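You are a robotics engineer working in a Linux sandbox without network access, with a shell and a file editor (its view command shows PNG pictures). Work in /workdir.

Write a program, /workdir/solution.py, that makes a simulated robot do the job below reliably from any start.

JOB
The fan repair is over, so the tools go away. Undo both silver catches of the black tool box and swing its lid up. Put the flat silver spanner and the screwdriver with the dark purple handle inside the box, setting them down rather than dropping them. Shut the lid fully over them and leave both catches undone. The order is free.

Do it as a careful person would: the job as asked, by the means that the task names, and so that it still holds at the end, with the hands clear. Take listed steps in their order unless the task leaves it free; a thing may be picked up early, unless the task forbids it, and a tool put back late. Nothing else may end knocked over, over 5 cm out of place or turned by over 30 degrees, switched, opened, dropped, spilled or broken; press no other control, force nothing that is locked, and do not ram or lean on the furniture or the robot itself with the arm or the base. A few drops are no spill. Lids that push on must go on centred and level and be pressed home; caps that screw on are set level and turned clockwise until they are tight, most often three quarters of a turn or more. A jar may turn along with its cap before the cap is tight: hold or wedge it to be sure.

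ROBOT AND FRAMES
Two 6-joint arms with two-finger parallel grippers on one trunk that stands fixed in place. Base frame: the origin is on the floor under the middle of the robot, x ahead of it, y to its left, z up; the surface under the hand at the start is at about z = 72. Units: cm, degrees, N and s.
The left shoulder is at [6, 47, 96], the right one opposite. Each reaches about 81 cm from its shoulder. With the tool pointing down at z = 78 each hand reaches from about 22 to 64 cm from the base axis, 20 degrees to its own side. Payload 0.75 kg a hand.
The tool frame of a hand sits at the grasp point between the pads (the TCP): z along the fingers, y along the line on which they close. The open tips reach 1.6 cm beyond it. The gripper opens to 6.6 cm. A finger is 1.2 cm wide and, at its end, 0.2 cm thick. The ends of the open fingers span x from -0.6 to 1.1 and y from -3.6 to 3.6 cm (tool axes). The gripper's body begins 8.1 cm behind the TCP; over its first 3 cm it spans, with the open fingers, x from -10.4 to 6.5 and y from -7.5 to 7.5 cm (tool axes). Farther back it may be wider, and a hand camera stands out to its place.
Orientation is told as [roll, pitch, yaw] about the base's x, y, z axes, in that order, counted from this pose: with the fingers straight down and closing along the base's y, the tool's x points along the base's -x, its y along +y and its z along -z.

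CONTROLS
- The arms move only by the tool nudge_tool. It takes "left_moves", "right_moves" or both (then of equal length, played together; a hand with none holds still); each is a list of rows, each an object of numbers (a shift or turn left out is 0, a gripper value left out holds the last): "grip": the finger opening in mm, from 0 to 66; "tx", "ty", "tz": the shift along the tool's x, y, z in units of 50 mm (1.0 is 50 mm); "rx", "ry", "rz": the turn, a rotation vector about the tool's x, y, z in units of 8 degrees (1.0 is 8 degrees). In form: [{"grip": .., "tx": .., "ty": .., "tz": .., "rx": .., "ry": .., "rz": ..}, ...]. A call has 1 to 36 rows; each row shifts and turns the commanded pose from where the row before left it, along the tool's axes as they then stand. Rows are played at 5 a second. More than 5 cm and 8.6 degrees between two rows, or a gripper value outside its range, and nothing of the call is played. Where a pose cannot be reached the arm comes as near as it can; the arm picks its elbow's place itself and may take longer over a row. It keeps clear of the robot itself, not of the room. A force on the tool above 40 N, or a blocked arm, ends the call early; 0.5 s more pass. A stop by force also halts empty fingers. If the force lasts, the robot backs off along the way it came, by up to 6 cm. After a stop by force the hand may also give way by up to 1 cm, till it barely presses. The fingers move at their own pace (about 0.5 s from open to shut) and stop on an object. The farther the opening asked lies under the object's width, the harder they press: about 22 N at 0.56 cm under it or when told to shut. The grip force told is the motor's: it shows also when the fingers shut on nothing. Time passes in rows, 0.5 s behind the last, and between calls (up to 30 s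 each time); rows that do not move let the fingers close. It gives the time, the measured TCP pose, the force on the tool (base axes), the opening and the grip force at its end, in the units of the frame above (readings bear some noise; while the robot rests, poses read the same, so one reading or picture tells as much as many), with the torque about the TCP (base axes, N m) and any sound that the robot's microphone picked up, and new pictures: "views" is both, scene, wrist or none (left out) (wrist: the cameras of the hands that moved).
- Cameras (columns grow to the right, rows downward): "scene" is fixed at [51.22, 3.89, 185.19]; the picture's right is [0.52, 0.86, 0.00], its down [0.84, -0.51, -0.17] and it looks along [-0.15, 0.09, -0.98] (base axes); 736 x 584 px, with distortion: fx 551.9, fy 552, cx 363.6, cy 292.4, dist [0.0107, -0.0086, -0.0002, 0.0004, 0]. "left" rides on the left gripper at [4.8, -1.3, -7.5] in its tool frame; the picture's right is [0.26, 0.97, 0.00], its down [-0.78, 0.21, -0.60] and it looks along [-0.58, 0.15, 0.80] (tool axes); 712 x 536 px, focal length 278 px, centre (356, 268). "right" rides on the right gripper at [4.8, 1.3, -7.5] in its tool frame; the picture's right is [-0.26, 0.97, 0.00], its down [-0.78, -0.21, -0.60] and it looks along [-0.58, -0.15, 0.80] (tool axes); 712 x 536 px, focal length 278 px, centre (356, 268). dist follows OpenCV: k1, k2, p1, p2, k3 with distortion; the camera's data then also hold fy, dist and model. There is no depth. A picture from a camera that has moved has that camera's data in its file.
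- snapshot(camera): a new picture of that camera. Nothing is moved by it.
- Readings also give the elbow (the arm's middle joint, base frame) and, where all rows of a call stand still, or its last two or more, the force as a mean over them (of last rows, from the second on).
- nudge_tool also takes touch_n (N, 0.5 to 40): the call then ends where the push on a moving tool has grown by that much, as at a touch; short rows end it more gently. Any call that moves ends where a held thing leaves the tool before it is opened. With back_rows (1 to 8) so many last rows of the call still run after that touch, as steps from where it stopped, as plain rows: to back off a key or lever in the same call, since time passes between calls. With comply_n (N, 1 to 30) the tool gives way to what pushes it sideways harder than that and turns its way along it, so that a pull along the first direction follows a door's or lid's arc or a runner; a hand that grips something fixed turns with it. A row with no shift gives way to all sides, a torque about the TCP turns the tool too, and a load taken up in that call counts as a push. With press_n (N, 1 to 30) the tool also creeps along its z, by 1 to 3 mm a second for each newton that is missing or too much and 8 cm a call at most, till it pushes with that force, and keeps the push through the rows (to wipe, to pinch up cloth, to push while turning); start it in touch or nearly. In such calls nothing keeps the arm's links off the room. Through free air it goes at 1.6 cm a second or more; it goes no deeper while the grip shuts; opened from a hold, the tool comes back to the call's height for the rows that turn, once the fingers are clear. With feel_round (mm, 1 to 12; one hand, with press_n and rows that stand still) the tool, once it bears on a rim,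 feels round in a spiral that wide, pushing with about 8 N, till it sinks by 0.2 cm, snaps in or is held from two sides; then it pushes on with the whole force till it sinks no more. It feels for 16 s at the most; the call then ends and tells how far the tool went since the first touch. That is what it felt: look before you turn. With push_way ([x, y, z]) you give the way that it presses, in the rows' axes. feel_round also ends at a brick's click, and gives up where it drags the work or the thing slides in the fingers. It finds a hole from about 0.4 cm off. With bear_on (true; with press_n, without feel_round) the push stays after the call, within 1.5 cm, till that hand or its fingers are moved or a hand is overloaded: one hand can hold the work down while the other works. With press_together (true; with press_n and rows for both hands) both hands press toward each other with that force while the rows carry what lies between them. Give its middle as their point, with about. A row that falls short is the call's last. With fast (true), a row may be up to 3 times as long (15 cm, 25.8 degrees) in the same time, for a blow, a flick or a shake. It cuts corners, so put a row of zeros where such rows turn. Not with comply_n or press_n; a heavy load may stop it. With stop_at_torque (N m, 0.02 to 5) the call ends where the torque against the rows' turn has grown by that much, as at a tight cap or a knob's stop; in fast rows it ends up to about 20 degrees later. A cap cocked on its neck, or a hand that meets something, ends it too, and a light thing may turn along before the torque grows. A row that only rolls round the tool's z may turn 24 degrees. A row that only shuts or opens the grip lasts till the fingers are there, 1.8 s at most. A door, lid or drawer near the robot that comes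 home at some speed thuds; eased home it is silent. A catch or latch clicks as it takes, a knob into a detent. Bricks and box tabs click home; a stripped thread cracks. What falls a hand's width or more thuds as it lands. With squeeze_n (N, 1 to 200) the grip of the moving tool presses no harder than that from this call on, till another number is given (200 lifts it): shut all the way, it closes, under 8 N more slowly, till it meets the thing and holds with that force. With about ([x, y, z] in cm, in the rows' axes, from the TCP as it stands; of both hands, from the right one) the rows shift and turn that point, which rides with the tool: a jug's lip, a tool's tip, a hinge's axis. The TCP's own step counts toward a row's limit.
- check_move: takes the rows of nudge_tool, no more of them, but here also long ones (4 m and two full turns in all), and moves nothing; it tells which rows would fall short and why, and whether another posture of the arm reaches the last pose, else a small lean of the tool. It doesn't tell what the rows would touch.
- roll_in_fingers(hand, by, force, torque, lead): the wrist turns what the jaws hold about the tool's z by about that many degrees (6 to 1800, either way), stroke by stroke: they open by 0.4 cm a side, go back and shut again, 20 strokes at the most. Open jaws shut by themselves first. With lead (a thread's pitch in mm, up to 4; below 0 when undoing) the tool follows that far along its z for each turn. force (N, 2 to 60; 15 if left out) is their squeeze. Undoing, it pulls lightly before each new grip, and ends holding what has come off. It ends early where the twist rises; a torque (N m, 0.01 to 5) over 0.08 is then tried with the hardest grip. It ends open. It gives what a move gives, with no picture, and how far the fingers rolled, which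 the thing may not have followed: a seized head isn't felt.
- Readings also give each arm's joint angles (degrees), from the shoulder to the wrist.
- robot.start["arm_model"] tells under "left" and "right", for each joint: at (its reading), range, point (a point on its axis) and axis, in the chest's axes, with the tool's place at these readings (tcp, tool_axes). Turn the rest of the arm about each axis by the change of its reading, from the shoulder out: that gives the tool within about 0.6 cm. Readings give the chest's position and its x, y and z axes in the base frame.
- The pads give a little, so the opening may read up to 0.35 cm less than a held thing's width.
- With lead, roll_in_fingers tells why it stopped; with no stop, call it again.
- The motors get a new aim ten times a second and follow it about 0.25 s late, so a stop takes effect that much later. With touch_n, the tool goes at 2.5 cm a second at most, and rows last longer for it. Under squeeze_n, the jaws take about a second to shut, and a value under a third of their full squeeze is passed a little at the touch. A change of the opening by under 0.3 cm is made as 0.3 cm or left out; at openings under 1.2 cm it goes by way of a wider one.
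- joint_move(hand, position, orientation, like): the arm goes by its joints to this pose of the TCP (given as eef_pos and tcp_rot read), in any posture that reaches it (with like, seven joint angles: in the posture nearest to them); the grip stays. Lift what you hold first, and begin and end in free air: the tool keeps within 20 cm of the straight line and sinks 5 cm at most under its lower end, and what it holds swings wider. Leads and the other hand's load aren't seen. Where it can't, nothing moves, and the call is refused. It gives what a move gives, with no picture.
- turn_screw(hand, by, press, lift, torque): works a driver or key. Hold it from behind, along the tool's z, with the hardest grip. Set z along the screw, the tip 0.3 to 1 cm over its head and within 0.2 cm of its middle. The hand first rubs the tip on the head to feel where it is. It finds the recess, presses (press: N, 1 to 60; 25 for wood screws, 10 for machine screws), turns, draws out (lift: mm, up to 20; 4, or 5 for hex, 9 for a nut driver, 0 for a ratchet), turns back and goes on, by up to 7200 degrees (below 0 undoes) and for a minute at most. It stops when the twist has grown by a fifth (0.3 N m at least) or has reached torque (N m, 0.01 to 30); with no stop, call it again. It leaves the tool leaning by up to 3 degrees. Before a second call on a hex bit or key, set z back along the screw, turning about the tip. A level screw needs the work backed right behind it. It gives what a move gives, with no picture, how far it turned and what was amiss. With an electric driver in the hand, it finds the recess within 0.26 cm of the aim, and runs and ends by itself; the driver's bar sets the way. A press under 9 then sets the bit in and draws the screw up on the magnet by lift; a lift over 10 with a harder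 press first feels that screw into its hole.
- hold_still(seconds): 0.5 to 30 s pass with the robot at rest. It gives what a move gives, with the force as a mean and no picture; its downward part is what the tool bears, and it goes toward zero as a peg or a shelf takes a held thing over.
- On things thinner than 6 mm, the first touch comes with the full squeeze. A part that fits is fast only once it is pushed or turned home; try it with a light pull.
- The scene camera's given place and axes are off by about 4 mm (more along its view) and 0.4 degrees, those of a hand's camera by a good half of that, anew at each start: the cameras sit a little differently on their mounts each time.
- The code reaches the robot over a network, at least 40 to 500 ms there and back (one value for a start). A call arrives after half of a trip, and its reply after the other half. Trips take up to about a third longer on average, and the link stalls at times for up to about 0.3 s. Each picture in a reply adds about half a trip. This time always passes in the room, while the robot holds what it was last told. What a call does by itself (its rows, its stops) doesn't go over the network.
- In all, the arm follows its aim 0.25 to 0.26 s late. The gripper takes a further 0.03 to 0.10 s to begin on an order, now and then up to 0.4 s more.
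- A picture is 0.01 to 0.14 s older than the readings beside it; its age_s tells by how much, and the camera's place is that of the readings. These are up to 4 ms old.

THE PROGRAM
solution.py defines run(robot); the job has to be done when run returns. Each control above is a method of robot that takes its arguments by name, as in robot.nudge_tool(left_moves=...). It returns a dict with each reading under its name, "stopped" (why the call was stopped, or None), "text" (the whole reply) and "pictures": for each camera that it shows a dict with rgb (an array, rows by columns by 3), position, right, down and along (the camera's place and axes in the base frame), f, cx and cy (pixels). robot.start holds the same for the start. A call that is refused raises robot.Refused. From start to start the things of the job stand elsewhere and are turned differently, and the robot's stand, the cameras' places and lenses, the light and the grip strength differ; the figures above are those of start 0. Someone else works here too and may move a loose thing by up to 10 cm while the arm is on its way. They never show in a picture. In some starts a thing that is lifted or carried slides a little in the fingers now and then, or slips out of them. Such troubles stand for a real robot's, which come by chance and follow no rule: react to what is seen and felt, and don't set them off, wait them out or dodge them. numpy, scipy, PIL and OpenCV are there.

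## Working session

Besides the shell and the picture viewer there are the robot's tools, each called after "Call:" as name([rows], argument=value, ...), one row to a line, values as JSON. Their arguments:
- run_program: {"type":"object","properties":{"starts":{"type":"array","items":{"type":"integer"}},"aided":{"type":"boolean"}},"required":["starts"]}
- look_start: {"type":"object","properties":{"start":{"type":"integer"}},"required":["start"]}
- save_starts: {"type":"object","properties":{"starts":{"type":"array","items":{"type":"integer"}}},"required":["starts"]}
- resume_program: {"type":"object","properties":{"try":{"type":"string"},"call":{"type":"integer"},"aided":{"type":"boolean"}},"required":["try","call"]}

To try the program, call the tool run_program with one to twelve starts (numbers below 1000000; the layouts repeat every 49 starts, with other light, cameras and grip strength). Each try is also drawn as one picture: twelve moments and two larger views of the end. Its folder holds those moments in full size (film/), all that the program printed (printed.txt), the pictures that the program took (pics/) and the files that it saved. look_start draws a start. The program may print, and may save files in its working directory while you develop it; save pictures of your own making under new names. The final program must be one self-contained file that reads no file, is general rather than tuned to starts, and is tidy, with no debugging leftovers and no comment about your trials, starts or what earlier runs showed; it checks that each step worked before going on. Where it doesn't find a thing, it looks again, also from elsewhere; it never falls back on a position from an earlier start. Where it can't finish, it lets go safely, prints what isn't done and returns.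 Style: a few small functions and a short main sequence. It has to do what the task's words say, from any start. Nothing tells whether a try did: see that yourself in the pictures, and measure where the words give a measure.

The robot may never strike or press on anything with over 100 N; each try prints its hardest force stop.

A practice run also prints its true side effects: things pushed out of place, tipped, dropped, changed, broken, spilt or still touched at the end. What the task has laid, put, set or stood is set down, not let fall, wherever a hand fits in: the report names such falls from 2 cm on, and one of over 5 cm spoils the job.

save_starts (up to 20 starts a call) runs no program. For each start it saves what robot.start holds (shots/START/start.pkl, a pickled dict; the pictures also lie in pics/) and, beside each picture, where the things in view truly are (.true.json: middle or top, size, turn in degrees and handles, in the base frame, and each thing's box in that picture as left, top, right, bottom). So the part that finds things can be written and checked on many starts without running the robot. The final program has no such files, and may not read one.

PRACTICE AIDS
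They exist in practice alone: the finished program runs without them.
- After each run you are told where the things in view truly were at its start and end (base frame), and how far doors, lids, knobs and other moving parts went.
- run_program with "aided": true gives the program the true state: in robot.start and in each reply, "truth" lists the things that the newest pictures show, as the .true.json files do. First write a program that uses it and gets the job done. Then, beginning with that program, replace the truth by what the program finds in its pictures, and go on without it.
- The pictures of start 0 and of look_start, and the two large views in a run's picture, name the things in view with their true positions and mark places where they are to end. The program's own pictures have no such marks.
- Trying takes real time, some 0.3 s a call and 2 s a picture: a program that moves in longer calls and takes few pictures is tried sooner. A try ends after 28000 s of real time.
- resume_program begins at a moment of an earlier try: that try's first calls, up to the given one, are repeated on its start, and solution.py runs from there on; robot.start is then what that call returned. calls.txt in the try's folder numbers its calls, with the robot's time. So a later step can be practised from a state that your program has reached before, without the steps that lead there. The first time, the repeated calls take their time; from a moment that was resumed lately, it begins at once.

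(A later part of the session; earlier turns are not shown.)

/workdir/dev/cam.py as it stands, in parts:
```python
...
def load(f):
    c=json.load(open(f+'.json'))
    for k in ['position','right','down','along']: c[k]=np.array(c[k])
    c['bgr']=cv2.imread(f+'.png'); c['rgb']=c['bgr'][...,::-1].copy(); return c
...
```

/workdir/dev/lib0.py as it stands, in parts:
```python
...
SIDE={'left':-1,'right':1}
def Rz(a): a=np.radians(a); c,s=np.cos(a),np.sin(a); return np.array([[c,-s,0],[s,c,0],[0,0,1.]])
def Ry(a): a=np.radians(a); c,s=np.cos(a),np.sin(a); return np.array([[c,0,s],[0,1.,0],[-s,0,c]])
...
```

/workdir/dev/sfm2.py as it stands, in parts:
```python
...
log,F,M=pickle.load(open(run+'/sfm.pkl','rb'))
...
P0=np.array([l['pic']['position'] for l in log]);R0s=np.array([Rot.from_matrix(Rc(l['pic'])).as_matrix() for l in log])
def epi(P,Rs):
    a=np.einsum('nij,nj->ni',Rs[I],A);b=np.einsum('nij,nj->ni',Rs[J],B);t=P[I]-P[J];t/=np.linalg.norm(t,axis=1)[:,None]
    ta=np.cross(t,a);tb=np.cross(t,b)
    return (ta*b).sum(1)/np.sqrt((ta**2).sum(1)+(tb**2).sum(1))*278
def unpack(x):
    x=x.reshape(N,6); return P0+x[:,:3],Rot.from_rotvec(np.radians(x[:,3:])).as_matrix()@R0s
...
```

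```bash
cd /workdir; cat > dev/sfm3.py <<'EOF'
import sys; sys.path.insert(0,'/workdir/dev')
from sfm2 import *
np.set_printoptions(precision=2,suppress=True,linewidth=200)
(Pb,Rb),cnt,inl=pickle.load(open(run+'/ba.pkl','rb'))
def chain(h,q):
    s=SIDE[h]; o=np.array([6,-47*s,96.]); A1=Rz(s*q[0]); e=o+A1@Ry(q[1])@[5.95,0,30]; Fm=A1@Ry(q[1]+q[3]); w=e+30*Fm[:,2]
    G=Fm@Rz(s*q[4]); R=G@Ry(q[5])@Rz(s*q[6])
    ax=np.array([[0,0,1.],A1[:,1],A1[:,1],Fm[:,2],G[:,1],R[:,2]]); pt=np.array([o,o,e,w,w,w])
    ms=[(0.79,o+A1@Ry(q[1])@[1.7,0,20.7],1),(0.32,e+10.6*Fm[:,2],2),(0.41,e+25*Fm[:,2],3),(0.115,w+4.7*R[:,2],4),(0.55,w+11*R[:,2]-1.0*R[:,0],5)]
    tau=np.array([sum(np.cross(c-pt[j],[0,0,-9.81*m])@ax[j] for m,c,k in ms if k>=j) for j in range(6)])/100
    return ax,pt,tau,R
CH=[chain(l['h'],l['q']) if l['h']!='scene' else None for l in log]
ix=[0,1,3,4,5,6]
def feats(i,names):
    l=log[i]; ax,pt,tau,R=CH[i]; s=SIDE[l['h']]; sg=np.array([s,1,1,s,1,s]); q=np.array(l['q'])[ix]*sg; lag=(np.array(l['cmd'])[ix]*sg-q)
    pq=np.array(log[i-1]['q'])[ix]*sg if i and log[i-1]['h']==l['h'] else q
    cols=[];lab=[]
    def J(j,v,n,sig): cols.append(np.r_[np.radians(v)*np.cross(ax[j],P0[i]-pt[j]),v*ax[j]]*sig);lab.append((n,j,sig))
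    for j in range(6): J(j,1,'off',2)
    for k in range(3): cols.append(np.r_[0,0,0,R[:,k]]*.3);lab.append(('mr',k,.3))
    for k in range(3): cols.append(np.r_[R[:,k],0,0,0]*.2);lab.append(('mt',k,.2))
    for j in range(6):
        if 'tau' in names and j: J(j,tau[j],'tau',[0,.3,.5,2,2,5][j])
        if 'sgn' in names and j: J(j,np.tanh(tau[j]/.05),'sgn',.5)
        if 'dir' in names: J(j,np.tanh((q[j]-pq[j])/1),'dir',.5)
        if 'lag' in names: J(j,lag[j],'lag',.5)
        if 'lin' in names: J(j,(q[j]-[0,0,90,0,70,0][j])/57.3,'lin',1)
        if 'sin' in names: J(j,np.sin(np.radians(q[j])),'sin',1);J(j,np.cos(np.radians(q[j])),'cos',1)
        if 'sin2' in names: J(j,np.sin(np.radians(2*q[j])),'sin2',1);J(j,np.cos(np.radians(2*q[j])),'cos2',1)
    return np.array(cols).T,lab
from scipy.optimize._numdiff import approx_derivative
def fit(names,show=False):
    fs=[feats(i,names) for i in range(N-1)]; lab=fs[0][1]; n=len(lab); T=np.zeros((N,6,2*n+6))
    for i in range(N-1):
        k=0 if log[i]['h']=='right' else n; T[i,:,k:k+n]=fs[i][0]
    T[-1,:,2*n:]=np.diag([.4,.4,.6,.4,.4,.4])
    f=lambda y:np.r_[epi(*unpack(T@y))[inl]/.4,y]
    y=np.zeros(2*n+6); m=inl.sum()
    for sc in (30,10,3,2,2,2):
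        r=f(y); w=np.ones(len(r)); w[:m]=1/np.sqrt(1+(r[:m]/sc)**2)
        Jm=w[:,None]*approx_derivative(f,y,method='2-point',abs_step=1e-5)
        H=Jm.T@Jm; y=y-np.linalg.solve(H,Jm.T@(w*r))
    r=f(y)[:m]*.4
    print(names,'median',np.median(abs(r)).round(3),'p90',np.percentile(abs(r),90).round(3))
    sd=np.sqrt(np.diag(np.linalg.inv(H)))
    if show:
        for nm in dict.fromkeys(l[0] for l in lab):
            k=np.array([i for i,l in enumerate(lab) if l[0]==nm]); sg=np.array([lab[i][2] for i in k])
            print('  ',nm,'R',y[k]*sg,'±',sd[k]*sg,' L',y[k+n]*sg,'±',sd[k+n]*sg)
        print('   scene',T[-1]@y)
    return T@y
if __name__=='__main__':
    print('BA',np.median(abs(epi(Pb,Rb)[inl])),np.percentile(abs(epi(Pb,Rb)[inl]),90))
    fit([],1)
    for n in ['tau','sgn','dir','lag','lin','sin','sin2']: fit([n])
    fit(['tau','sgn'],1);fit(['tau','sgn','dir'],1);fit(['tau','sgn','dir','lag','sin','sin2'],1)
EOF
time python dev/sfm3.py runs/010_start4; python dev/sfm2.py runs/010_start13 | head -14 | tail -1;  python dev/sfm3.py runs/010_start13
```

```text
{'position': array([ 31.54, -13.66, 119.99]), 'right': array([ 0.5 ,  0.86, -0.04]), 'down': array([ 0.43, -0.21,  0.88]), 'along': array([ 0.75, -0.46, -0.47]), 'f': 278.1, 'cx': 356.0, 'cy': 268.0, 'age_s': 0.104} {'position': array([ 44.36,   0.15, 176.96]), 'right': array([-0.63,  0.77,  0.  ]), 'down': array([ 0.77,  0.63, -0.11]), 'along': array([-0.09, -0.07, -0.99]), 'f': 778.2, 'cx': 363.6, 'cy': 292.4, 'fy': 778.4, 'dist': array([ 0.01, -0.01, -0.  ,  0.  ,  0.  ]), 'model': 'radial', 'age_s': 0.12}
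BA 0.22327312926892998 0.7633589125086596
[] median 0.239 p90 0.819
   off R [ 1.63  1.03 -1.2  -4.97 -1.45  0.62] ± [0.24 0.02 0.02 0.01 0.01 0.29]  L [ 1.07  0.17  0.26  0.37 -1.14  2.93] ± [0.36 0.02 0.02 0.   0.01 0.29]
   mr R [ 0.21  0.12 -0.08] ± [0.   0.01 0.29]  L [-0.09  0.31  0.14] ± [0.01 0.01 0.29]
   mt R [0.06 0.16 0.34] ± [0.01 0.02 0.01]  L [ 0.26 -0.07  0.14] ± [0.01 0.03 0.01]
   scene [ 0.79  0.23  0.89 -0.2   0.04 -0.11]
['tau'] median 0.227 p90 0.788
['sgn'] median 0.234 p90 0.811
['dir'] median 0.238 p90 0.811
['lag'] median 0.237 p90 0.814
['lin'] median 0.23 p90 0.799
['sin'] median 0.225 p90 0.791
['sin2'] median 0.224 p90 0.792
['tau', 'sgn'] median 0.226 p90 0.784
   off R [ 2.48  0.39 -0.04 -5.01 -1.56  0.65] ± [0.24 0.04 0.49 0.01 0.01 0.29]  L [ 0.72  0.32  0.14  0.49 -1.13  2.96] ± [0.49 0.49 0.49 0.44 0.01 0.29]
   mr R [ 0.23  0.12 -0.07] ± [0.   0.01 0.29]  L [-0.09  0.31  0.12] ± [0.01 0.01 0.29]
   mt R [0.06 0.17 0.32] ± [0.01 0.02 0.01]  L [ 0.27 -0.08  0.11] ± [0.01 0.03 0.01]
   tau R [ 0.03 -0.19  0.05  0.42 -1.95] ± [0.   0.01 0.03 0.02 1.84]  L [-0.01  0.01 -0.16 -0.06 -2.87] ± [0.   0.01 0.03 0.03 1.54]
   sgn R [ 0.03 -0.   -0.03 -0.02  0.08] ± [0.01 0.49 0.01 0.01 0.1 ]  L [ 0.02  0.01 -0.07  0.03  0.17] ± [0.49 0.49 0.44 0.01 0.09]
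   scene [ 0.61  0.61  0.54 -0.24  0.44  0.64]
['tau', 'sgn', 'dir'] median 0.225 p90 0.782
   off R [ 2.16  0.4  -0.01 -5.01 -1.55  0.64] ± [0.25 0.04 0.49 0.01 0.01 0.29]  L [ 0.97  0.3   0.16  0.48 -1.13  2.95] ± [0.52 0.49 0.49 0.44 0.01 0.29]
   mr R [ 0.23  0.11 -0.05] ± [0.   0.01 0.29]  L [-0.09  0.31  0.13] ± [0.01 0.01 0.29]
   mt R [0.07 0.16 0.29] ± [0.01 0.02 0.01]  L [ 0.27 -0.08  0.11] ± [0.01 0.03 0.01]
   dir R [ 0.    0.   -0.01 -0.    0.01 -0.  ] ± [0. 0. 0. 0. 0. 0.]  L [-0. -0. -0.  0. -0. -0.] ± [0. 0. 0. 0. 0. 0.]
   tau R [ 0.03 -0.19  0.05  0.44 -0.92] ± [0.   0.01 0.03 0.02 1.9 ]  L [-0.01  0.   -0.15 -0.06 -2.49] ± [0.   0.01 0.03 0.03 1.55]
   sgn R [ 0.03 -0.   -0.03 -0.03  0.02] ± [0.01 0.49 0.01 0.01 0.11]  L [ 0.02  0.01 -0.06  0.03  0.15] ± [0.49 0.49 0.44 0.01 0.09]
   scene [ 0.69  0.39  0.54 -0.24  0.36  0.33]
['tau', 'sgn', 'dir', 'lag', 'sin', 'sin2'] median 0.215 p90 0.77
   off R [ 1.64 -0.07 -0.09 -4.55 -2.76  0.58] ± [0.67 0.63 0.58 0.3  0.39 0.29]  L [ 0.65 -0.16 -0.06 -0.3  -0.74  2.93] ± [0.83 0.8  0.56 0.69 0.65 0.3 ]
   mr R [ 0.22  0.13 -0.06] ± [0.   0.01 0.29]  L [-0.09  0.31  0.1 ] ± [0.01 0.01 0.29]
   mt R [0.07 0.17 0.23] ± [0.01 0.03 0.02]  L [ 0.26 -0.08  0.13] ± [0.01 0.03 0.02]
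   dir R [-0.    0.03 -0.01 -0.    0.   -0.01] ± [0.   0.01 0.   0.   0.   0.  ]  L [-0.    0.02  0.01  0.   -0.    0.  ] ± [0.   0.01 0.01 0.   0.   0.  ]
   lag R [ 0.03 -0.04  0.01 -0.01  0.04  0.01] ± [0.01 0.01 0.01 0.01 0.01 0.01]  L [-0.04 -0.02 -0.02 -0.01  0.02 -0.01] ± [0.01 0.01 0.01 0.01 0.01 0.01]
   sin R [-0.1   0.81  0.07 -0.17  1.55 -0.01] ± [0.36 0.39 0.39 0.19 0.46 0.02]  L [-0.22  0.33  0.55 -0.94 -0.65  0.06] ± [0.53 0.51 0.38 0.61 0.88 0.06]
   cos R [ 0.56  1.08 -0.11 -0.64  0.97  0.07] ± [0.81 0.81 0.11 0.39 0.28 0.02]  L [ 0.16 -0.28  0.41  0.4  -0.17 -0.01] ± [0.62 0.86 0.09 0.55 0.21 0.02]
   sin2 R [ 0.12 -0.05  0.08  0.08 -0.53  0.02] ± [0.17 0.11 0.07 0.1  0.13 0.01]  L [ 0.08 -0.29 -0.22  0.28  0.09  0.01] ± [0.22 0.23 0.05 0.21 0.11 0.01]
   cos2 R [-0.25 -0.1   0.    0.18  0.23 -0.02] ± [0.19 0.21 0.1  0.09 0.08 0.01]  L [-0.16  0.36  0.13  0.18 -0.25  0.03] ± [0.09 0.23 0.11 0.09 0.23 0.02]
   tau R [-0.12 -0.12 -0.03  0.34  3.54] ± [0.06 0.06 0.07 0.03 2.18]  L [ 0.08 -0.07 -0.21 -0.05  3.76] ± [0.02 0.03 0.05 0.04 1.93]
   sgn R [-0.   -0.01  0.   -0.02 -0.22] ± [0.01 0.49 0.01 0.01 0.13]  L [-0.01 -0.    0.02 -0.02 -0.22] ± [0.49 0.49 0.46 0.01 0.11]
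   scene [ 0.68  0.26  0.28 -0.31  0.42  0.26]
0.5 0.27872458095681324
{'position': array([ 32.72, -11.03, 119.53]), 'right': array([ 0.53,  0.85, -0.03]), 'down': array([ 0.42, -0.23,  0.88]), 'along': array([ 0.74, -0.48, -0.48]), 'f': 278.1, 'cx': 356.0, 'cy': 268.0, 'age_s': 0.038} {'position': array([ 41.98, -14.73, 179.71]), 'right': array([0.92, 0.4 , 0.  ]), 'down': array([ 0.39, -0.91, -0.15]), 'along': array([-0.06,  0.14, -0.99]), 'f': 666.7, 'cx': 363.6, 'cy': 292.4, 'fy': 666.8, 'dist': array([ 0.01, -0.01, -0.  ,  0.  ,  0.  ]), 'model': 'radial', 'age_s': 0.042}
BA 0.22988306214946896 0.794921076989357
[] median 0.252 p90 0.878
   off R [ 0.87  0.48 -0.35 -3.2   0.77 -0.21] ± [0.02 0.03 0.02 0.01 0.01 0.29]  L [ 1.4   0.16  0.05 -5.55 -0.59 -2.03] ± [0.05 0.02 0.01 0.   0.   0.29]
   mr R [ 0.11 -0.01  0.06] ± [0.01 0.01 0.29]  L [-0.14 -0.13 -0.47] ± [0.   0.   0.29]
   mt R [-0.1  -0.02  0.09] ± [0.01 0.03 0.01]  L [ 0.32 -0.03 -0.56] ± [0.01 0.02 0.01]
   scene [ 0.21 -0.17 -0.43 -0.14 -0.13 -0.24]
['tau'] median 0.238 p90 0.838
['sgn'] median 0.248 p90 0.857
['dir'] median 0.249 p90 0.86
['lag'] median 0.248 p90 0.862
['lin'] median 0.239 p90 0.827
['sin'] median 0.234 p90 0.829
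['sin2'] median 0.237 p90 0.833
['tau', 'sgn'] median 0.237 p90 0.836
   off R [ 0.89  0.33 -0.33 -3.2   0.79 -0.18] ± [0.03 0.49 0.49 0.01 0.01 0.29]  L [ 1.74  0.07  0.24 -5.54 -0.55 -2.09] ± [0.05 0.49 0.49 0.01 0.   0.29]
   mr R [ 0.13 -0.03  0.05] ± [0.01 0.01 0.29]  L [-0.13 -0.13 -0.39] ± [0.   0.   0.29]
   mt R [-0.09  0.01  0.13] ± [0.01 0.03 0.01]  L [ 0.32 -0.03 -0.66] ± [0.01 0.02 0.01]
   tau R [0.01 0.02 0.25 0.07 2.92] ± [0.   0.01 0.03 0.03 2.46]  L [ 0.02 -0.05 -0.11 -0.15 -1.61] ± [0.   0.01 0.02 0.01 1.28]
   sgn R [ 0.02 -0.02 -0.01  0.02 -0.14] ± [0.49 0.49 0.01 0.01 0.13]  L [ 0.    0.01 -0.03 -0.01  0.05] ± [0.49 0.49 0.01 0.   0.08]
   scene [ 0.07 -0.27 -0.11 -0.07 -0.21 -0.24]
['tau', 'sgn', 'dir'] median 0.237 p90 0.833
   off R [ 0.89  0.34 -0.34 -3.2   0.79 -0.18] ± [0.03 0.49 0.49 0.01 0.01 0.29]  L [ 1.75  0.13  0.23 -5.53 -0.54 -2.1 ] ± [0.05 0.49 0.49 0.01 0.   0.29]
   mr R [ 0.13 -0.04  0.05] ± [0.01 0.01 0.29]  L [-0.14 -0.13 -0.39] ± [0.   0.   0.29]
   mt R [-0.08  0.    0.13] ± [0.01 0.03 0.01]  L [ 0.32 -0.03 -0.67] ± [0.01 0.02 0.01]
   dir R [-0.   -0.01  0.   -0.    0.    0.  ] ± [0. 0. 0. 0. 0. 0.]  L [ 0.    0.01 -0.   -0.    0.01  0.01] ± [0. 0. 0. 0. 0. 0.]
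   tau R [0.01 0.01 0.27 0.09 3.22] ± [0.   0.01 0.03 0.03 2.47]  L [ 0.01 -0.05 -0.1  -0.14 -2.91] ± [0.   0.01 0.02 0.01 1.31]
   sgn R [ 0.02 -0.02 -0.02  0.01 -0.15] ± [0.49 0.49 0.01 0.01 0.14]  L [ 0.01  0.01 -0.04 -0.01  0.13] ± [0.49 0.49 0.01 0.   0.08]
   scene [ 0.07 -0.27 -0.1  -0.08 -0.21 -0.24]
['tau', 'sgn', 'dir', 'lag', 'sin', 'sin2'] median 0.224 p90 0.806
   off R [ 0.4   0.64  0.13 -3.34  1.33 -0.12] ± [0.39 0.76 0.53 0.08 0.41 0.29]  L [ 1.86 -0.03  0.77 -5.46  0.13 -2.3 ] ± [0.58 0.8  0.74 0.02 0.24 0.29]
   mr R [ 0.13 -0.01 -0.01] ± [0.01 0.01 0.29]  L [-0.13 -0.15 -0.21] ± [0.   0.01 0.29]
   mt R [-0.09  0.01  0.15] ± [0.01 0.03 0.02]  L [ 0.38 -0.03 -0.68] ± [0.01 0.02 0.01]
   dir R [-0.01 -0.01 -0.01 -0.   -0.   -0.  ] ± [0.   0.01 0.01 0.   0.   0.  ]  L [ 0.01 -0.04  0.02 -0.01  0.01  0.01] ± [0.   0.01 0.   0.   0.   0.  ]
   lag R [0.11 0.   0.04 0.04 0.02 0.03] ± [0.02 0.01 0.02 0.01 0.02 0.02]  L [-0.03  0.07 -0.04 -0.   -0.02 -0.  ] ± [0.01 0.01 0.01 0.01 0.01 0.01]
   sin R [ 0.33 -0.36 -0.77  0.06 -0.73 -0.01] ± [0.22 0.28 0.25 0.07 0.52 0.02]  L [ 0.5  -1.25 -0.73  0.16 -0.54 -0.  ] ± [0.27 0.38 0.58 0.03 0.28 0.01]
   cos R [ 0.41 -0.65  0.24  0.21 -0.42  0.01] ± [0.49 0.83 0.08 0.12 0.25 0.02]  L [ 0.07 -0.79  0.33  0.04 -0.83 -0.05] ± [0.75 0.87 0.55 0.01 0.18 0.02]
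   sin2 R [-0.18  0.14 -0.15 -0.05  0.22  0.03] ± [0.12 0.09 0.04 0.03 0.13 0.01]  L [-0.26 -0.14 -0.22 -0.02  0.31  0.02] ± [0.13 0.18 0.21 0.01 0.09 0.01]
   cos2 R [-0.04  0.27 -0.18 -0.07 -0.14 -0.  ] ± [0.11 0.23 0.08 0.04 0.11 0.01]  L [-0.17  0.29 -0.01 -0.07  0.05  0.02] ± [0.18 0.21 0.06 0.01 0.05 0.01]
   tau R [0.04 0.05 0.37 0.02 2.74] ± [0.04 0.04 0.09 0.05 2.84]  L [ 0.29 -0.19 -0.08  0.01 -7.9 ] ± [0.02 0.02 0.04 0.02 1.54]
   sgn R [ 0.04  0.01 -0.04  0.05 -0.15] ± [0.49 0.49 0.01 0.01 0.16]  L [-0.    0.05  0.01 -0.    0.43] ± [0.49 0.49 0.01 0.   0.09]
   scene [ 0.05 -0.35  0.02 -0.07 -0.27 -0.36]
real	0m10.960s
user	0m17.641s
sys	0m0.202s
Exception ignored on flushing sys.stdout:
BrokenPipeError: [Errno 32] Broken pipe
```

```bash
cd /workdir; cat tab.py; python tab.py; cat shots/0/pics/000_scene.true.json; cat dev/fitlid.py
```

```text
import json,pickle,sys,os
for s in range(49):
    if not os.path.exists(f'shots/{s}'): continue
    th={}
    for c in ['left','right','scene']:
        for t in json.load(open(f'shots/{s}/pics/000_{c}.true.json'))['things']: th[t['name']]=t
    d=pickle.load(open(f'shots/{s}/start.pkl','rb'))
    b=th['tool box'];sp=th.get('spanner');sd=th.get('cross-head screwdriver')
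    f=lambda t: (t['centre'],t['yaw'],t['size']) if t else None
    print(s,'box',f(b),'sp',f(sp),'sd',f(sd), [k for k in th if k not in ['tool box','spanner','cross-head screwdriver','left tool box catch','right tool box catch','tool box lid']])
    print('    ', th['left tool box catch']['pivot'],th['right tool box catch']['pivot'],th['tool box lid']['pivot'],'L',d['left_eef_pos'],'R',d['right_eef_pos'],'cam',d['pictures']['scene']['position'], d['chest position'])
0 box ([45.9, -10.0, 78.1], -90.0, [40.0, 21.0, 12.3]) sp ([35.7, 32.0, 72.4], -126.0, [17.4, 3.0, 0.9]) sd ([27.9, -8.3, 73.5], -88.0, [19.2, 2.6, 3.0]) []
     [35.2, 1.2, 82.3] [35.2, -21.2, 82.3] [56.6, -10.0, 84.4] L [30.06, 46.96, 115.83] R [25.33, -14.15, 115.68] cam [ 51.22   3.89 185.19] [0.01, 0.02, 95.99]
1 box ([45.9, -6.2, 78.1], -96.0, [40.0, 21.0, 12.3]) sp ([33.3, 44.8, 72.4], 156.0, [17.4, 3.0, 0.9]) sd ([31.8, 26.3, 73.5], 113.0, [19.2, 2.6, 3.0]) []
     [36.4, 6.0, 82.3] [34.1, -16.2, 82.3] [56.5, -7.3, 84.4] L [25.91, 13.21, 115.68] R [26.62, -11.5, 115.71] cam [ 49.46  25.36 184.3 ] [0.0, -0.0, 96.01]
2 box ([45.9, -5.0, 78.1], -90.0, [40.0, 21.0, 12.3]) sp ([29.5, 29.8, 72.4], 149.0, [17.4, 3.0, 0.9]) sd ([31.7, 2.9, 73.5], -89.0, [19.2, 2.6, 3.0]) []
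     [35.2, 6.2, 82.3] [35.2, -16.2, 82.3] [56.6, -5.0, 84.4] L [26.38, 12.08, 115.69] R [30.8, -17.53, 115.74] cam [ 15.51  -3.3  178.41] [0.0, 0.0, 95.99]
3 box ([45.6, -7.4, 78.1], -92.0, [40.0, 21.0, 12.3]) sp ([30.4, 31.4, 72.4], -147.0, [17.4, 3.0, 0.9]) sd ([25.9, 4.2, 73.5], 72.0, [19.2, 2.6, 3.0]) []
     [35.2, 4.1, 82.3] [34.6, -18.3, 82.3] [56.3, -7.7, 84.4] L [26.87, 10.98, 115.64] R [25.61, -13.62, 115.72] cam [ -3.01   9.   178.67] [-0.01, -0.01, 96.0]
4 box ([50.9, -5.0, 78.1], -90.0, [40.0, 21.0, 12.3]) sp ([39.8, 20.7, 72.4], -7.0, [17.4, 3.0, 0.9]) sd ([33.6, -0.7, 73.5], -71.0, [19.2, 2.6, 3.0]) []
     [40.2, 6.2, 82.3] [40.2, -16.2, 82.3] [61.6, -5.0, 84.4] L [27.74, 8.51, 115.66] R [25.64, -13.49, 115.71] cam [4.4360e+01 1.5000e-01 1.7696e+02] [0.0, -0.01, 96.02]
5 box ([50.5, -9.1, 78.1], -86.0, [40.0, 21.0, 12.3]) sp ([38.6, 30.8, 72.4], -32.0, [17.4, 3.0, 0.9]) sd ([30.0, 9.3, 73.5], -103.0, [19.2, 2.6, 3.0]) []
     [39.1, 1.3, 82.3] [40.6, -21.0, 82.3] [61.2, -8.4, 84.4] L [30.08, 47.05, 115.77] R [26.28, -12.24, 115.75] cam [ 22.37  21.34 222.32] [0.0, -0.01, 96.0]
6 box ([46.7, -7.8, 78.1], 94.0, [40.0, 21.0, 12.3]) sp ([28.7, 28.6, 72.4], 39.0, [17.4, 3.0, 0.9]) sd ([25.4, 2.3, 73.5], -85.0, [19.2, 2.6, 3.0]) []
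     [58.2, -18.2, 82.3] [56.5, 4.2, 82.3] [36.0, -8.6, 84.4] L [26.4, 12.14, 115.76] R [30.61, -17.74, 115.79] cam [ 40.57   7.47 182.52] [0.0, 0.01, 96.02]
7 box ([45.6, -16.8, 78.1], -87.0, [40.0, 21.0, 12.3]) sp ([33.5, 31.8, 72.4], 29.0, [17.4, 3.0, 0.9]) sd ([28.0, 11.4, 73.5], -163.0, [19.2, 2.6, 3.0]) []
     [34.4, -6.1, 82.3] [35.4, -28.5, 82.3] [56.3, -16.3, 84.4] L [30.0, 47.04, 115.79] R [29.04, -20.35, 115.77] cam [ 14.68  22.58 186.09] [-0.01, 0.0, 96.0]
8 box ([52.1, -2.8, 78.1], -81.0, [40.0, 21.0, 12.3]) sp ([36.1, 35.6, 72.4], 152.0, [17.4, 3.0, 0.9]) sd ([31.1, 17.3, 73.5], 100.0, [19.2, 2.6, 3.0]) []
     [39.8, 6.5, 82.3] [43.3, -15.6, 82.3] [62.7, -1.1, 84.4] L [27.52, 9.2, 115.65] R [27.8, -8.44, 115.66] cam [ 55.41 -16.23 179.33] [-0.0, 0.01, 96.0]
9 box ([50.9, -5.0, 78.1], -90.0, [40.0, 21.0, 12.3]) sp ([37.3, 29.7, 72.4], 128.0, [17.4, 3.0, 0.9]) sd ([32.0, 1.0, 73.5], -120.0, [19.2, 2.6, 3.0]) []
     [40.2, 6.2, 82.3] [40.2, -16.2, 82.3] [61.6, -5.0, 84.4] L [27.62, 9.02, 115.62] R [30.9, -17.43, 115.76] cam [  4.78  -8.43 174.83] [0.02, 0.01, 95.99]
10 box ([51.2, -13.4, 78.1], -93.0, [40.0, 21.0, 12.3]) sp ([32.4, 26.3, 72.4], -5.0, [17.4, 3.0, 0.9]) sd ([30.8, -8.3, 73.5], -118.0, [19.2, 2.6, 3.0]) []
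     [41.1, -1.7, 82.3] [39.9, -24.0, 82.3] [61.9, -13.9, 84.4] L [30.02, 47.03, 115.8] R [30.32, -18.37, 115.75] cam [ 61.36  20.78 184.84] [0.02, 0.01, 96.01]
11 box ([50.9, -5.0, 78.1], -90.0, [40.0, 21.0, 12.3]) sp ([24.9, 20.3, 72.4], -91.0, [17.4, 3.0, 0.9]) sd ([30.0, -2.7, 73.5], -138.0, [19.2, 2.6, 3.0]) []
     [40.2, 6.2, 82.3] [40.2, -16.2, 82.3] [61.6, -5.0, 84.4] L [27.19, 10.26, 115.73] R [30.18, -18.54, 115.76] cam [ 50.84 -13.28 176.07] [-0.01, -0.0, 96.01]
12 box ([45.6, -5.2, 78.1], 96.0, [40.0, 21.0, 12.3]) sp ([25.7, 26.4, 72.4], -95.0, [17.4, 3.0, 0.9]) sd ([27.4, 3.9, 73.5], 107.0, [19.2, 2.6, 3.0]) []
     [57.4, -15.3, 82.3] [55.1, 7.0, 82.3] [35.0, -6.3, 84.4] L [27.69, 8.8, 115.63] R [25.0, -65.99, 114.79] cam [ 42.63 -20.07 195.37] [-0.02, -0.0, 96.0]
13 box ([50.9, -5.0, 78.1], -90.0, [40.0, 21.0, 12.3]) sp ([37.6, 35.2, 72.4], -24.0, [17.4, 3.0, 0.9]) sd ([32.1, 12.5, 73.5], -114.0, [19.2, 2.6, 3.0]) []
     [40.2, 6.2, 82.3] [40.2, -16.2, 82.3] [61.6, -5.0, 84.4] L [25.99, 12.89, 115.71] R [26.88, -10.87, 115.67] cam [ 41.98 -14.73 179.71] [0.0, 0.01, 95.97]
14 box ([47.4, -4.6, 78.1], -91.0, [40.0, 21.0, 12.3]) sp ([32.4, 37.3, 72.4], -89.0, [17.4, 3.0, 0.9]) sd ([32.8, -0.7, 73.5], -94.0, [19.2, 2.6, 3.0]) []
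     [37.0, 6.9, 82.3] [36.4, -15.5, 82.3] [58.1, -4.9, 84.4] L [27.68, 8.92, 115.64] R [25.8, -13.21, 115.72] cam [ 47.94  38.06 178.87] [0.0, 0.01, 96.0]
15 box ([48.1, -10.3, 78.1], -91.0, [40.0, 21.0, 12.3]) sp ([30.7, 24.9, 72.4], 130.0, [17.4, 3.0, 0.9]) sd ([28.1, -15.6, 73.5], -119.0, [19.2, 2.6, 3.0]) []
     [37.5, 1.0, 82.3] [37.3, -21.4, 82.3] [58.8, -10.4, 84.4] L [30.04, 46.97, 115.81] R [25.5, -13.77, 115.75] cam [ 46.32   9.48 186.85] [-0.0, -0.01, 96.01]
16 box ([47.5, -2.0, 78.1], 101.0, [40.0, 21.0, 12.3]) sp ([28.7, 36.6, 72.4], -128.0, [17.4, 3.0, 0.9]) sd ([28.1, 12.4, 73.5], 84.0, [19.2, 2.6, 3.0]) []
     [60.1, -11.0, 82.3] [55.9, 11.0, 82.3] [37.0, -4.0, 84.4] L [26.68, 11.46, 115.74] R [26.22, -12.37, 115.7] cam [ 37.28  40.17 179.91] [-0.01, -0.01, 96.0]
17 box ([55.9, -5.0, 78.1], -90.0, [40.0, 21.0, 12.3]) sp ([38.2, 25.3, 72.4], -43.0, [17.4, 3.0, 0.9]) sd ([39.0, -6.5, 73.5], -113.0, [19.2, 2.6, 3.0]) []
     [45.2, 6.2, 82.3] [45.2, -16.2, 82.3] [66.6, -5.0, 84.4] L [27.16, 10.37, 115.63] R [26.51, -11.56, 115.67] cam [ 57.56  11.18 177.45] [0.02, -0.01, 95.99]
18 box ([50.9, -5.0, 78.1], -90.0, [40.0, 21.0, 12.3]) sp ([31.6, 30.7, 72.4], 151.0, [17.4, 3.0, 0.9]) sd ([30.1, 5.5, 73.5], 37.0, [19.2, 2.6, 3.0]) []
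     [40.2, 6.2, 82.3] [40.2, -16.2, 82.3] [61.6, -5.0, 84.4] L [27.22, 10.06, 115.62] R [27.28, -9.97, 115.7] cam [ 50.38 -16.7  215.42] [0.0, -0.01, 96.01]
19 box ([50.9, 0.0, 78.1], -90.0, [40.0, 21.0, 12.3]) sp ([42.2, 35.3, 72.4], 97.0, [17.4, 3.0, 0.9]) sd ([33.8, 6.3, 73.5], -71.0, [19.2, 2.6, 3.0]) []
     [40.2, 11.2, 82.3] [40.2, -11.2, 82.3] [61.6, 0.0, 84.4] L [26.03, 12.89, 115.67] R [28.04, -7.41, 115.52] cam [ 42.51  -7.65 180.39] [0.01, 0.0, 95.99]
20 box ([42.6, -26.5, 78.1], 36.0, [40.0, 21.0, 12.3]) sp ([63.1, 18.9, 72.4], -83.0, [17.4, 3.0, 0.9]) sd ([30.4, -5.6, 73.5], -146.0, [19.2, 2.6, 3.0]) []
     [39.7, -41.7, 82.3] [57.9, -28.6, 82.3] [36.3, -17.8, 84.4] L [30.04, 47.0, 115.77] R [34.87, -46.63, 115.83] cam [ 59.88 -19.13 188.  ] [-0.0, 0.01, 96.0]
21 box ([55.9, 0.0, 78.1], -90.0, [40.0, 21.0, 12.3]) sp ([38.6, 36.3, 72.4], -8.0, [17.4, 3.0, 0.9]) sd ([29.3, 17.4, 73.5], -92.0, [19.2, 2.6, 3.0]) []
     [45.2, 11.2, 82.3] [45.2, -11.2, 82.3] [66.6, 0.0, 84.4] L [30.41, 18.23, 115.74] R [27.8, -8.44, 115.67] cam [ 62.82  -4.54 214.85] [0.02, -0.0, 96.01]
22 box ([51.3, -6.1, 78.1], -90.0, [40.0, 21.0, 12.3]) sp ([43.1, 27.4, 72.4], -132.0, [17.4, 3.0, 0.9]) sd ([28.6, -3.5, 73.5], 117.0, [19.2, 2.6, 3.0]) []
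     [40.5, 5.0, 82.3] [40.7, -17.4, 82.3] [62.0, -6.0, 84.4] L [30.05, 47.01, 115.79] R [29.69, -19.39, 115.72] cam [  1.05  18.8  180.69] [0.0, -0.02, 96.01]
23 box ([53.8, -11.7, 78.1], -84.0, [40.0, 21.0, 12.3]) sp ([48.3, 21.0, 72.4], 146.0, [17.4, 3.0, 0.9]) sd ([30.5, -16.3, 73.5], -104.0, [19.2, 2.6, 3.0]) []
     [41.9, -1.8, 82.3] [44.4, -24.1, 82.3] [64.4, -10.5, 84.4] L [30.03, 47.04, 115.8] R [29.84, -19.12, 115.74] cam [  9.32   9.98 186.55] [0.01, -0.01, 96.0]
24 box ([44.7, -4.5, 78.1], 90.0, [40.0, 21.0, 12.3]) sp ([36.5, 30.4, 72.4], -79.0, [17.4, 3.0, 0.9]) sd ([21.6, -7.4, 73.5], -93.0, [19.2, 2.6, 3.0]) []
     [55.4, -15.7, 82.3] [55.4, 6.7, 82.3] [34.0, -4.5, 84.4] L [27.73, 8.75, 115.72] R [30.5, -18.06, 115.73] cam [ 46.27  15.41 180.62] [0.01, 0.01, 96.0]
25 box ([56.1, -7.6, 78.1], -91.0, [40.0, 21.0, 12.3]) sp ([41.8, 22.0, 72.4], 94.0, [17.4, 3.0, 0.9]) sd ([31.5, 7.5, 73.5], 108.0, [19.2, 2.6, 3.0]) []
     [45.6, 3.8, 82.3] [45.2, -18.6, 82.3] [66.8, -7.8, 84.4] L [27.02, 10.73, 115.64] R [30.45, -18.13, 115.76] cam [ 51.63 -11.03 180.55] [-0.0, 0.0, 96.0]
26 box ([48.6, -19.1, 78.1], 86.0, [40.0, 21.0, 12.3]) sp ([41.3, 23.0, 72.4], -147.0, [17.4, 3.0, 0.9]) sd ([26.7, -14.8, 73.5], 67.0, [19.2, 2.6, 3.0]) []
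     [58.5, -31.0, 82.3] [60.1, -8.7, 82.3] [37.9, -18.4, 84.4] L [30.04, 47.02, 115.78] R [27.25, -22.65, 115.8] cam [ 53.91  15.67 189.36] [-0.0, -0.0, 95.99]
27 box ([47.1, -9.5, 78.1], -93.0, [40.0, 21.0, 12.3]) sp ([36.4, 22.5, 72.4], 0.0, [17.4, 3.0, 0.9]) sd ([25.4, -2.1, 73.5], -97.0, [19.2, 2.6, 3.0]) []
     [37.0, 2.3, 82.3] [35.8, -20.1, 82.3] [57.8, -10.1, 84.4] L [30.03, 47.05, 115.74] R [31.0, -17.3, 115.75] cam [  4.77  21.26 220.81] [0.0, -0.0, 95.99]
28 box ([50.9, 0.0, 78.1], -90.0, [40.0, 21.0, 12.3]) sp ([38.3, 32.8, 72.4], -18.0, [17.4, 3.0, 0.9]) sd ([28.6, 16.5, 73.5], -42.0, [19.2, 2.6, 3.0]) []
     [40.2, 11.2, 82.3] [40.2, -11.2, 82.3] [61.6, 0.0, 84.4] L [29.65, 19.51, 115.75] R [27.96, -7.89, 115.67] cam [ 42.49 -24.33 212.82] [0.0, -0.01, 95.99]
29 box ([46.9, 4.3, 78.1], 81.0, [40.0, 21.0, 12.3]) sp ([43.5, 42.4, 72.4], 103.0, [17.4, 3.0, 0.9]) sd ([25.0, 17.6, 73.5], 86.0, [19.2, 2.6, 3.0]) []
     [55.7, -8.4, 82.3] [59.2, 13.7, 82.3] [36.3, 5.9, 84.4] L [30.05, 18.84, 115.82] R [30.1, -46.98, 115.82] cam [ 72.12  -0.29 185.76] [-0.01, 0.01, 96.01]
30 box ([55.9, 0.0, 78.1], -90.0, [40.0, 21.0, 12.3]) sp ([46.7, 40.9, 72.4], 104.0, [17.4, 3.0, 0.9]) sd ([36.0, 6.3, 73.5], 72.0, [19.2, 2.6, 3.0]) []
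     [45.2, 11.2, 82.3] [45.2, -11.2, 82.3] [66.6, 0.0, 84.4] L [26.57, 11.76, 115.65] R [27.36, -9.55, 115.67] cam [ 38.25  -3.39 219.6 ] [0.0, -0.02, 96.0]
31 box ([48.0, -1.9, 78.1], -101.0, [40.0, 21.0, 12.3]) sp ([33.2, 43.0, 72.4], -170.0, [17.4, 3.0, 0.9]) sd ([27.3, 25.0, 73.5], 74.0, [19.2, 2.6, 3.0]) []
     [39.7, 11.2, 82.3] [35.3, -10.8, 82.3] [58.5, -4.0, 84.4] L [30.59, 17.98, 115.69] R [27.73, -8.63, 115.68] cam [ -1.41  22.98 180.21] [-0.01, 0.0, 95.99]
32 box ([48.8, 1.8, 78.1], -78.0, [40.0, 21.0, 12.3]) sp ([35.0, 55.1, 72.4], -113.0, [17.4, 3.0, 0.9]) sd ([26.5, 27.9, 73.5], 68.0, [19.2, 2.6, 3.0]) []
     [36.0, 10.5, 82.3] [40.7, -11.4, 82.3] [59.3, 4.0, 84.4] L [29.05, 20.24, 115.7] R [30.02, -47.03, 115.83] cam [  6.13  -3.43 195.47] [0.0, -0.02, 95.99]
33 box ([51.9, -11.3, 78.1], -83.0, [40.0, 21.0, 12.3]) sp ([50.8, 26.7, 72.4], -98.0, [17.4, 3.0, 0.9]) sd ([35.0, -3.9, 73.5], -90.0, [19.2, 2.6, 3.0]) []
     [40.0, -1.4, 82.3] [42.6, -23.7, 82.3] [62.5, -10.1, 84.4] L [30.01, 46.97, 115.82] R [30.67, -17.84, 115.77] cam [ 55.73  15.8  186.95] [-0.01, -0.02, 95.98]
34 box ([45.9, -2.0, 78.1], -93.0, [40.0, 21.0, 12.3]) sp ([28.0, 30.0, 72.4], 134.0, [17.4, 3.0, 0.9]) sd ([30.0, 11.1, 73.5], -90.0, [19.2, 2.6, 3.0]) []
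     [35.9, 9.8, 82.3] [34.6, -12.6, 82.3] [56.6, -2.6, 84.4] L [30.04, 18.86, 115.68] R [27.27, -9.9, 115.65] cam [ 29.55 -15.76 177.76] [0.0, -0.01, 95.99]
35 box ([51.9, -14.4, 78.1], -91.0, [40.0, 21.0, 12.3]) sp ([33.4, 27.1, 72.4], 45.0, [17.4, 3.0, 0.9]) sd ([36.9, -8.1, 73.5], -89.0, [19.2, 2.6, 3.0]) []
     [41.3, -3.1, 82.3] [41.1, -25.5, 82.3] [62.6, -14.5, 84.4] L [30.04, 46.95, 115.81] R [31.04, -28.07, 115.8] cam [ 44.36 -11.91 186.85] [0.0, -0.01, 95.99]
36 box ([55.9, 0.0, 78.1], -90.0, [40.0, 21.0, 12.3]) sp ([33.5, 25.2, 72.4], 89.0, [17.4, 3.0, 0.9]) sd ([34.1, 3.9, 73.5], 75.0, [19.2, 2.6, 3.0]) []
     [45.2, 11.2, 82.3] [45.2, -11.2, 82.3] [66.6, 0.0, 84.4] L [26.93, 10.92, 115.67] R [26.92, -10.87, 115.66] cam [ 40.67  30.97 177.42] [-0.01, -0.0, 96.01]
37 box ([50.9, -5.0, 78.1], -90.0, [40.0, 21.0, 12.3]) sp ([28.4, 38.1, 72.4], -92.0, [17.4, 3.0, 0.9]) sd ([32.3, -2.4, 73.5], -73.0, [19.2, 2.6, 3.0]) []
     [40.2, 6.2, 82.3] [40.2, -16.2, 82.3] [61.6, -5.0, 84.4] L [27.16, 10.31, 115.63] R [30.82, -17.59, 115.72] cam [ 40.12   9.62 186.12] [-0.0, -0.03, 96.0]
38 box ([46.5, -1.0, 78.1], -92.0, [40.0, 21.0, 12.3]) sp ([42.0, 26.6, 72.4], -2.0, [17.4, 3.0, 0.9]) sd ([27.1, -2.8, 73.5], -108.0, [19.2, 2.6, 3.0]) []
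     [36.1, 10.5, 82.3] [35.5, -11.9, 82.3] [57.2, -1.3, 84.4] L [25.4, 14.1, 118.29] R [27.68, -8.75, 115.66] cam [ 30.82  11.69 178.09] [0.0, -0.01, 96.0]
39 box ([55.9, 0.0, 78.1], -90.0, [40.0, 21.0, 12.3]) sp ([37.2, 40.0, 72.4], 92.0, [17.4, 3.0, 0.9]) sd ([36.2, 12.4, 73.5], 102.0, [19.2, 2.6, 3.0]) []
     [45.2, 11.2, 82.3] [45.2, -11.2, 82.3] [66.6, 0.0, 84.4] L [25.68, 13.6, 115.73] R [27.32, -9.9, 115.62] cam [ 65.96  -5.99 178.28] [0.01, -0.01, 96.01]
{"time_s": 0.0, "things": [{"name": "left tool box catch", "centre": [34.6, 1.2, 84.3], "handles": [[34.3, 1.2, 86.6]], "moves": "turns", "axis": [0.0, -1.0, 0.0], "pivot": [35.2, 1.2, 82.3], "now": 0.0, "shut_open": [0.0, 100.0], "box": [293, 308, 313, 322]}, {"name": "right tool box catch", "centre": [34.6, -21.2, 84.3], "handles": [[34.2, -21.2, 86.6]], "moves": "turns", "axis": [0.0, -1.0, 0.0], "pivot": [35.2, -21.2, 82.3], "now": 0.0, "shut_open": [0.0, 100.0], "box": [184, 373, 210, 387]}, {"name": "tool box lid", "centre": [45.8, -10.0, 88.7], "handles": [[35.3, -10.0, 85.0]], "moves": "turns", "axis": [0.0, 1.0, 0.0], "pivot": [56.6, -10.0, 84.4], "now": -0.0, "shut_open": [0.0, 105.0], "box": [151, 296, 404, 515]}, {"name": "spanner", "centre": [35.7, 32.0, 72.4], "size": [17.4, 3.0, 0.9], "yaw": -126.0, "tilt": 1, "foot_top_z": [71.8, 72.9], "handles": [[35.6, 32.0, 72.4]], "box": [397, 241, 479, 260]}, {"name": "tool box", "centre": [45.9, -10.0, 78.1], "size": [40.0, 21.0, 12.3], "yaw": -90.0, "tilt": 0, "foot_top_z": [72.0, 84.3], "box": [246, 412, 376, 495]}, {"name": "cross-head screwdriver", "centre": [27.9, -8.3, 73.5], "size": [19.2, 2.6, 3.0], "yaw": -88.0, "tilt": 0, "foot_top_z": [72.0, 75.0], "box": [211, 288, 296, 345]}]}import sys; sys.path.insert(0,'/workdir/dev')
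from cam import *
from scipy.ndimage import map_coordinates
from scipy.optimize import least_squares
def true_things(s):
    th={}
    for c in ['left','right','scene']:
        for t in json.load(open(f'/workdir/shots/{s}/pics/000_{c}.true.json'))['things']: th[t['name']]=t
    return th
def true_box(th):
    l,r,p=[np.array(th[k]['pivot']) for k in ('left tool box catch','right tool box catch','tool box lid')]
    c=((l+r)/2+p)/2; a=(l-r)[:2]; n=((l+r)/2-p)[:2]
    ang=np.angle(complex(*n)+complex(*a)*1j)
    return np.array([c[0],c[1],np.degrees(ang)])   # angle of the front normal
def warm(c,s=.7):
    a=cv2.GaussianBlur(c['rgb'].astype(np.float32),(0,0),s)+4
    return np.log(a[...,0]/a[...,2])
def edges(C,box,shape,n=16):
    a,b,H,rt=shape; R=Rz(box[2]); o=np.array([box[0],box[1],0]); Cl=R.T@(C-o); P=[];M=[];OK=[]
    for out,half,along,L in (([1,0,0],b,[0,1,0],a),([-1,0,0],b,[0,1,0],a),([0,1,0],a,[1,0,0],b),([0,-1,0],a,[1,0,0],b)):
        out=np.array(out,float);along=np.array(along,float)
        ax=out*(half-rt)+[0,0,H-rt]; d=Cl-ax; dx,dz=d@out,d[2]; D=np.hypot(dx,dz)
        t=np.arctan2(dz,dx)-np.arccos(rt/D); m=np.cos(t)*out+np.sin(t)*np.array([0,0,1.])
        for s in np.linspace(-L+3,L-3,n*(2 if L>15 else 1)):
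            P.append(ax+rt*m+s*along);M.append(m);OK.append(t>-0.02)
    return np.array(P)@R.T+o,np.array(M)@R.T,np.array(OK)
def measure(c,W,P,M,rng=6):
    uv=proj(c,P); nr=proj(c,P+.05*M)-uv
    T=np.cross(M,[0,0,1.]); T/=np.linalg.norm(T,axis=1)[:,None]; t=proj(c,P+.05*T)-uv; t/=np.linalg.norm(t,axis=1)[:,None]
    nr-=t*(nr*t).sum(1)[:,None]; nr/=np.linalg.norm(nr,axis=1)[:,None]
    s=np.arange(-rng-2,rng+2.1,.25); pts=uv[:,None]+s[None,:,None]*nr[:,None]
    v=map_coordinates(W,[pts[...,1],pts[...,0]],order=1,cval=np.nan)
    g=np.nan_to_num(v[:,8:]-v[:,:-8],nan=-1); k=g.argmax(1); 
    return uv+s[4:-4][k][:,None]*nr,nr,g.max(1)
if __name__=='__main__':
    shape=np.array([20,10.4,89.3,1.]); D=[]
    for s in range(40):
        c=load(f'/workdir/shots/{s}/pics/000_scene'); D.append([c,warm(c),true_box(true_things(s)),np.zeros(3)])
    for it,rng in enumerate([9,5,3,3]):
        obs=[]
        for c,W,box,e in D:
            P,M,ok=edges(c['position'],box+e,shape); q,nr,g=measure(c,W,P,M,rng); obs.append((q,nr,ok&(g>.12)))
        def res(x):
            sh=np.r_[x[:3],1.0];out=[]
            for i,((c,W,box,e),(q,nr,ok)) in enumerate(zip(D,obs)):
                P,M,_=edges(c['position'],box+x[3+3*i:6+3*i],sh); out.append((((proj(c,P)-q)*nr).sum(1))[ok]); out.append(x[3+3*i:6+3*i]/[.6,.6,.4]*2)
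            return np.concatenate(out)
        x=np.r_[shape[:3],np.concatenate([d[3] for d in D])]
        r=least_squares(res,x,loss='soft_l1',f_scale=.5,max_nfev=6); x=r.x; shape[:3]=x[:3]
        for i,d in enumerate(D): d[3]=x[3+3*i:6+3*i]
        print(shape,np.median(abs(r.fun)))
    E=np.array([d[3] for d in D]); print(E.mean(0),E.std(0),abs(E).max(0))
```

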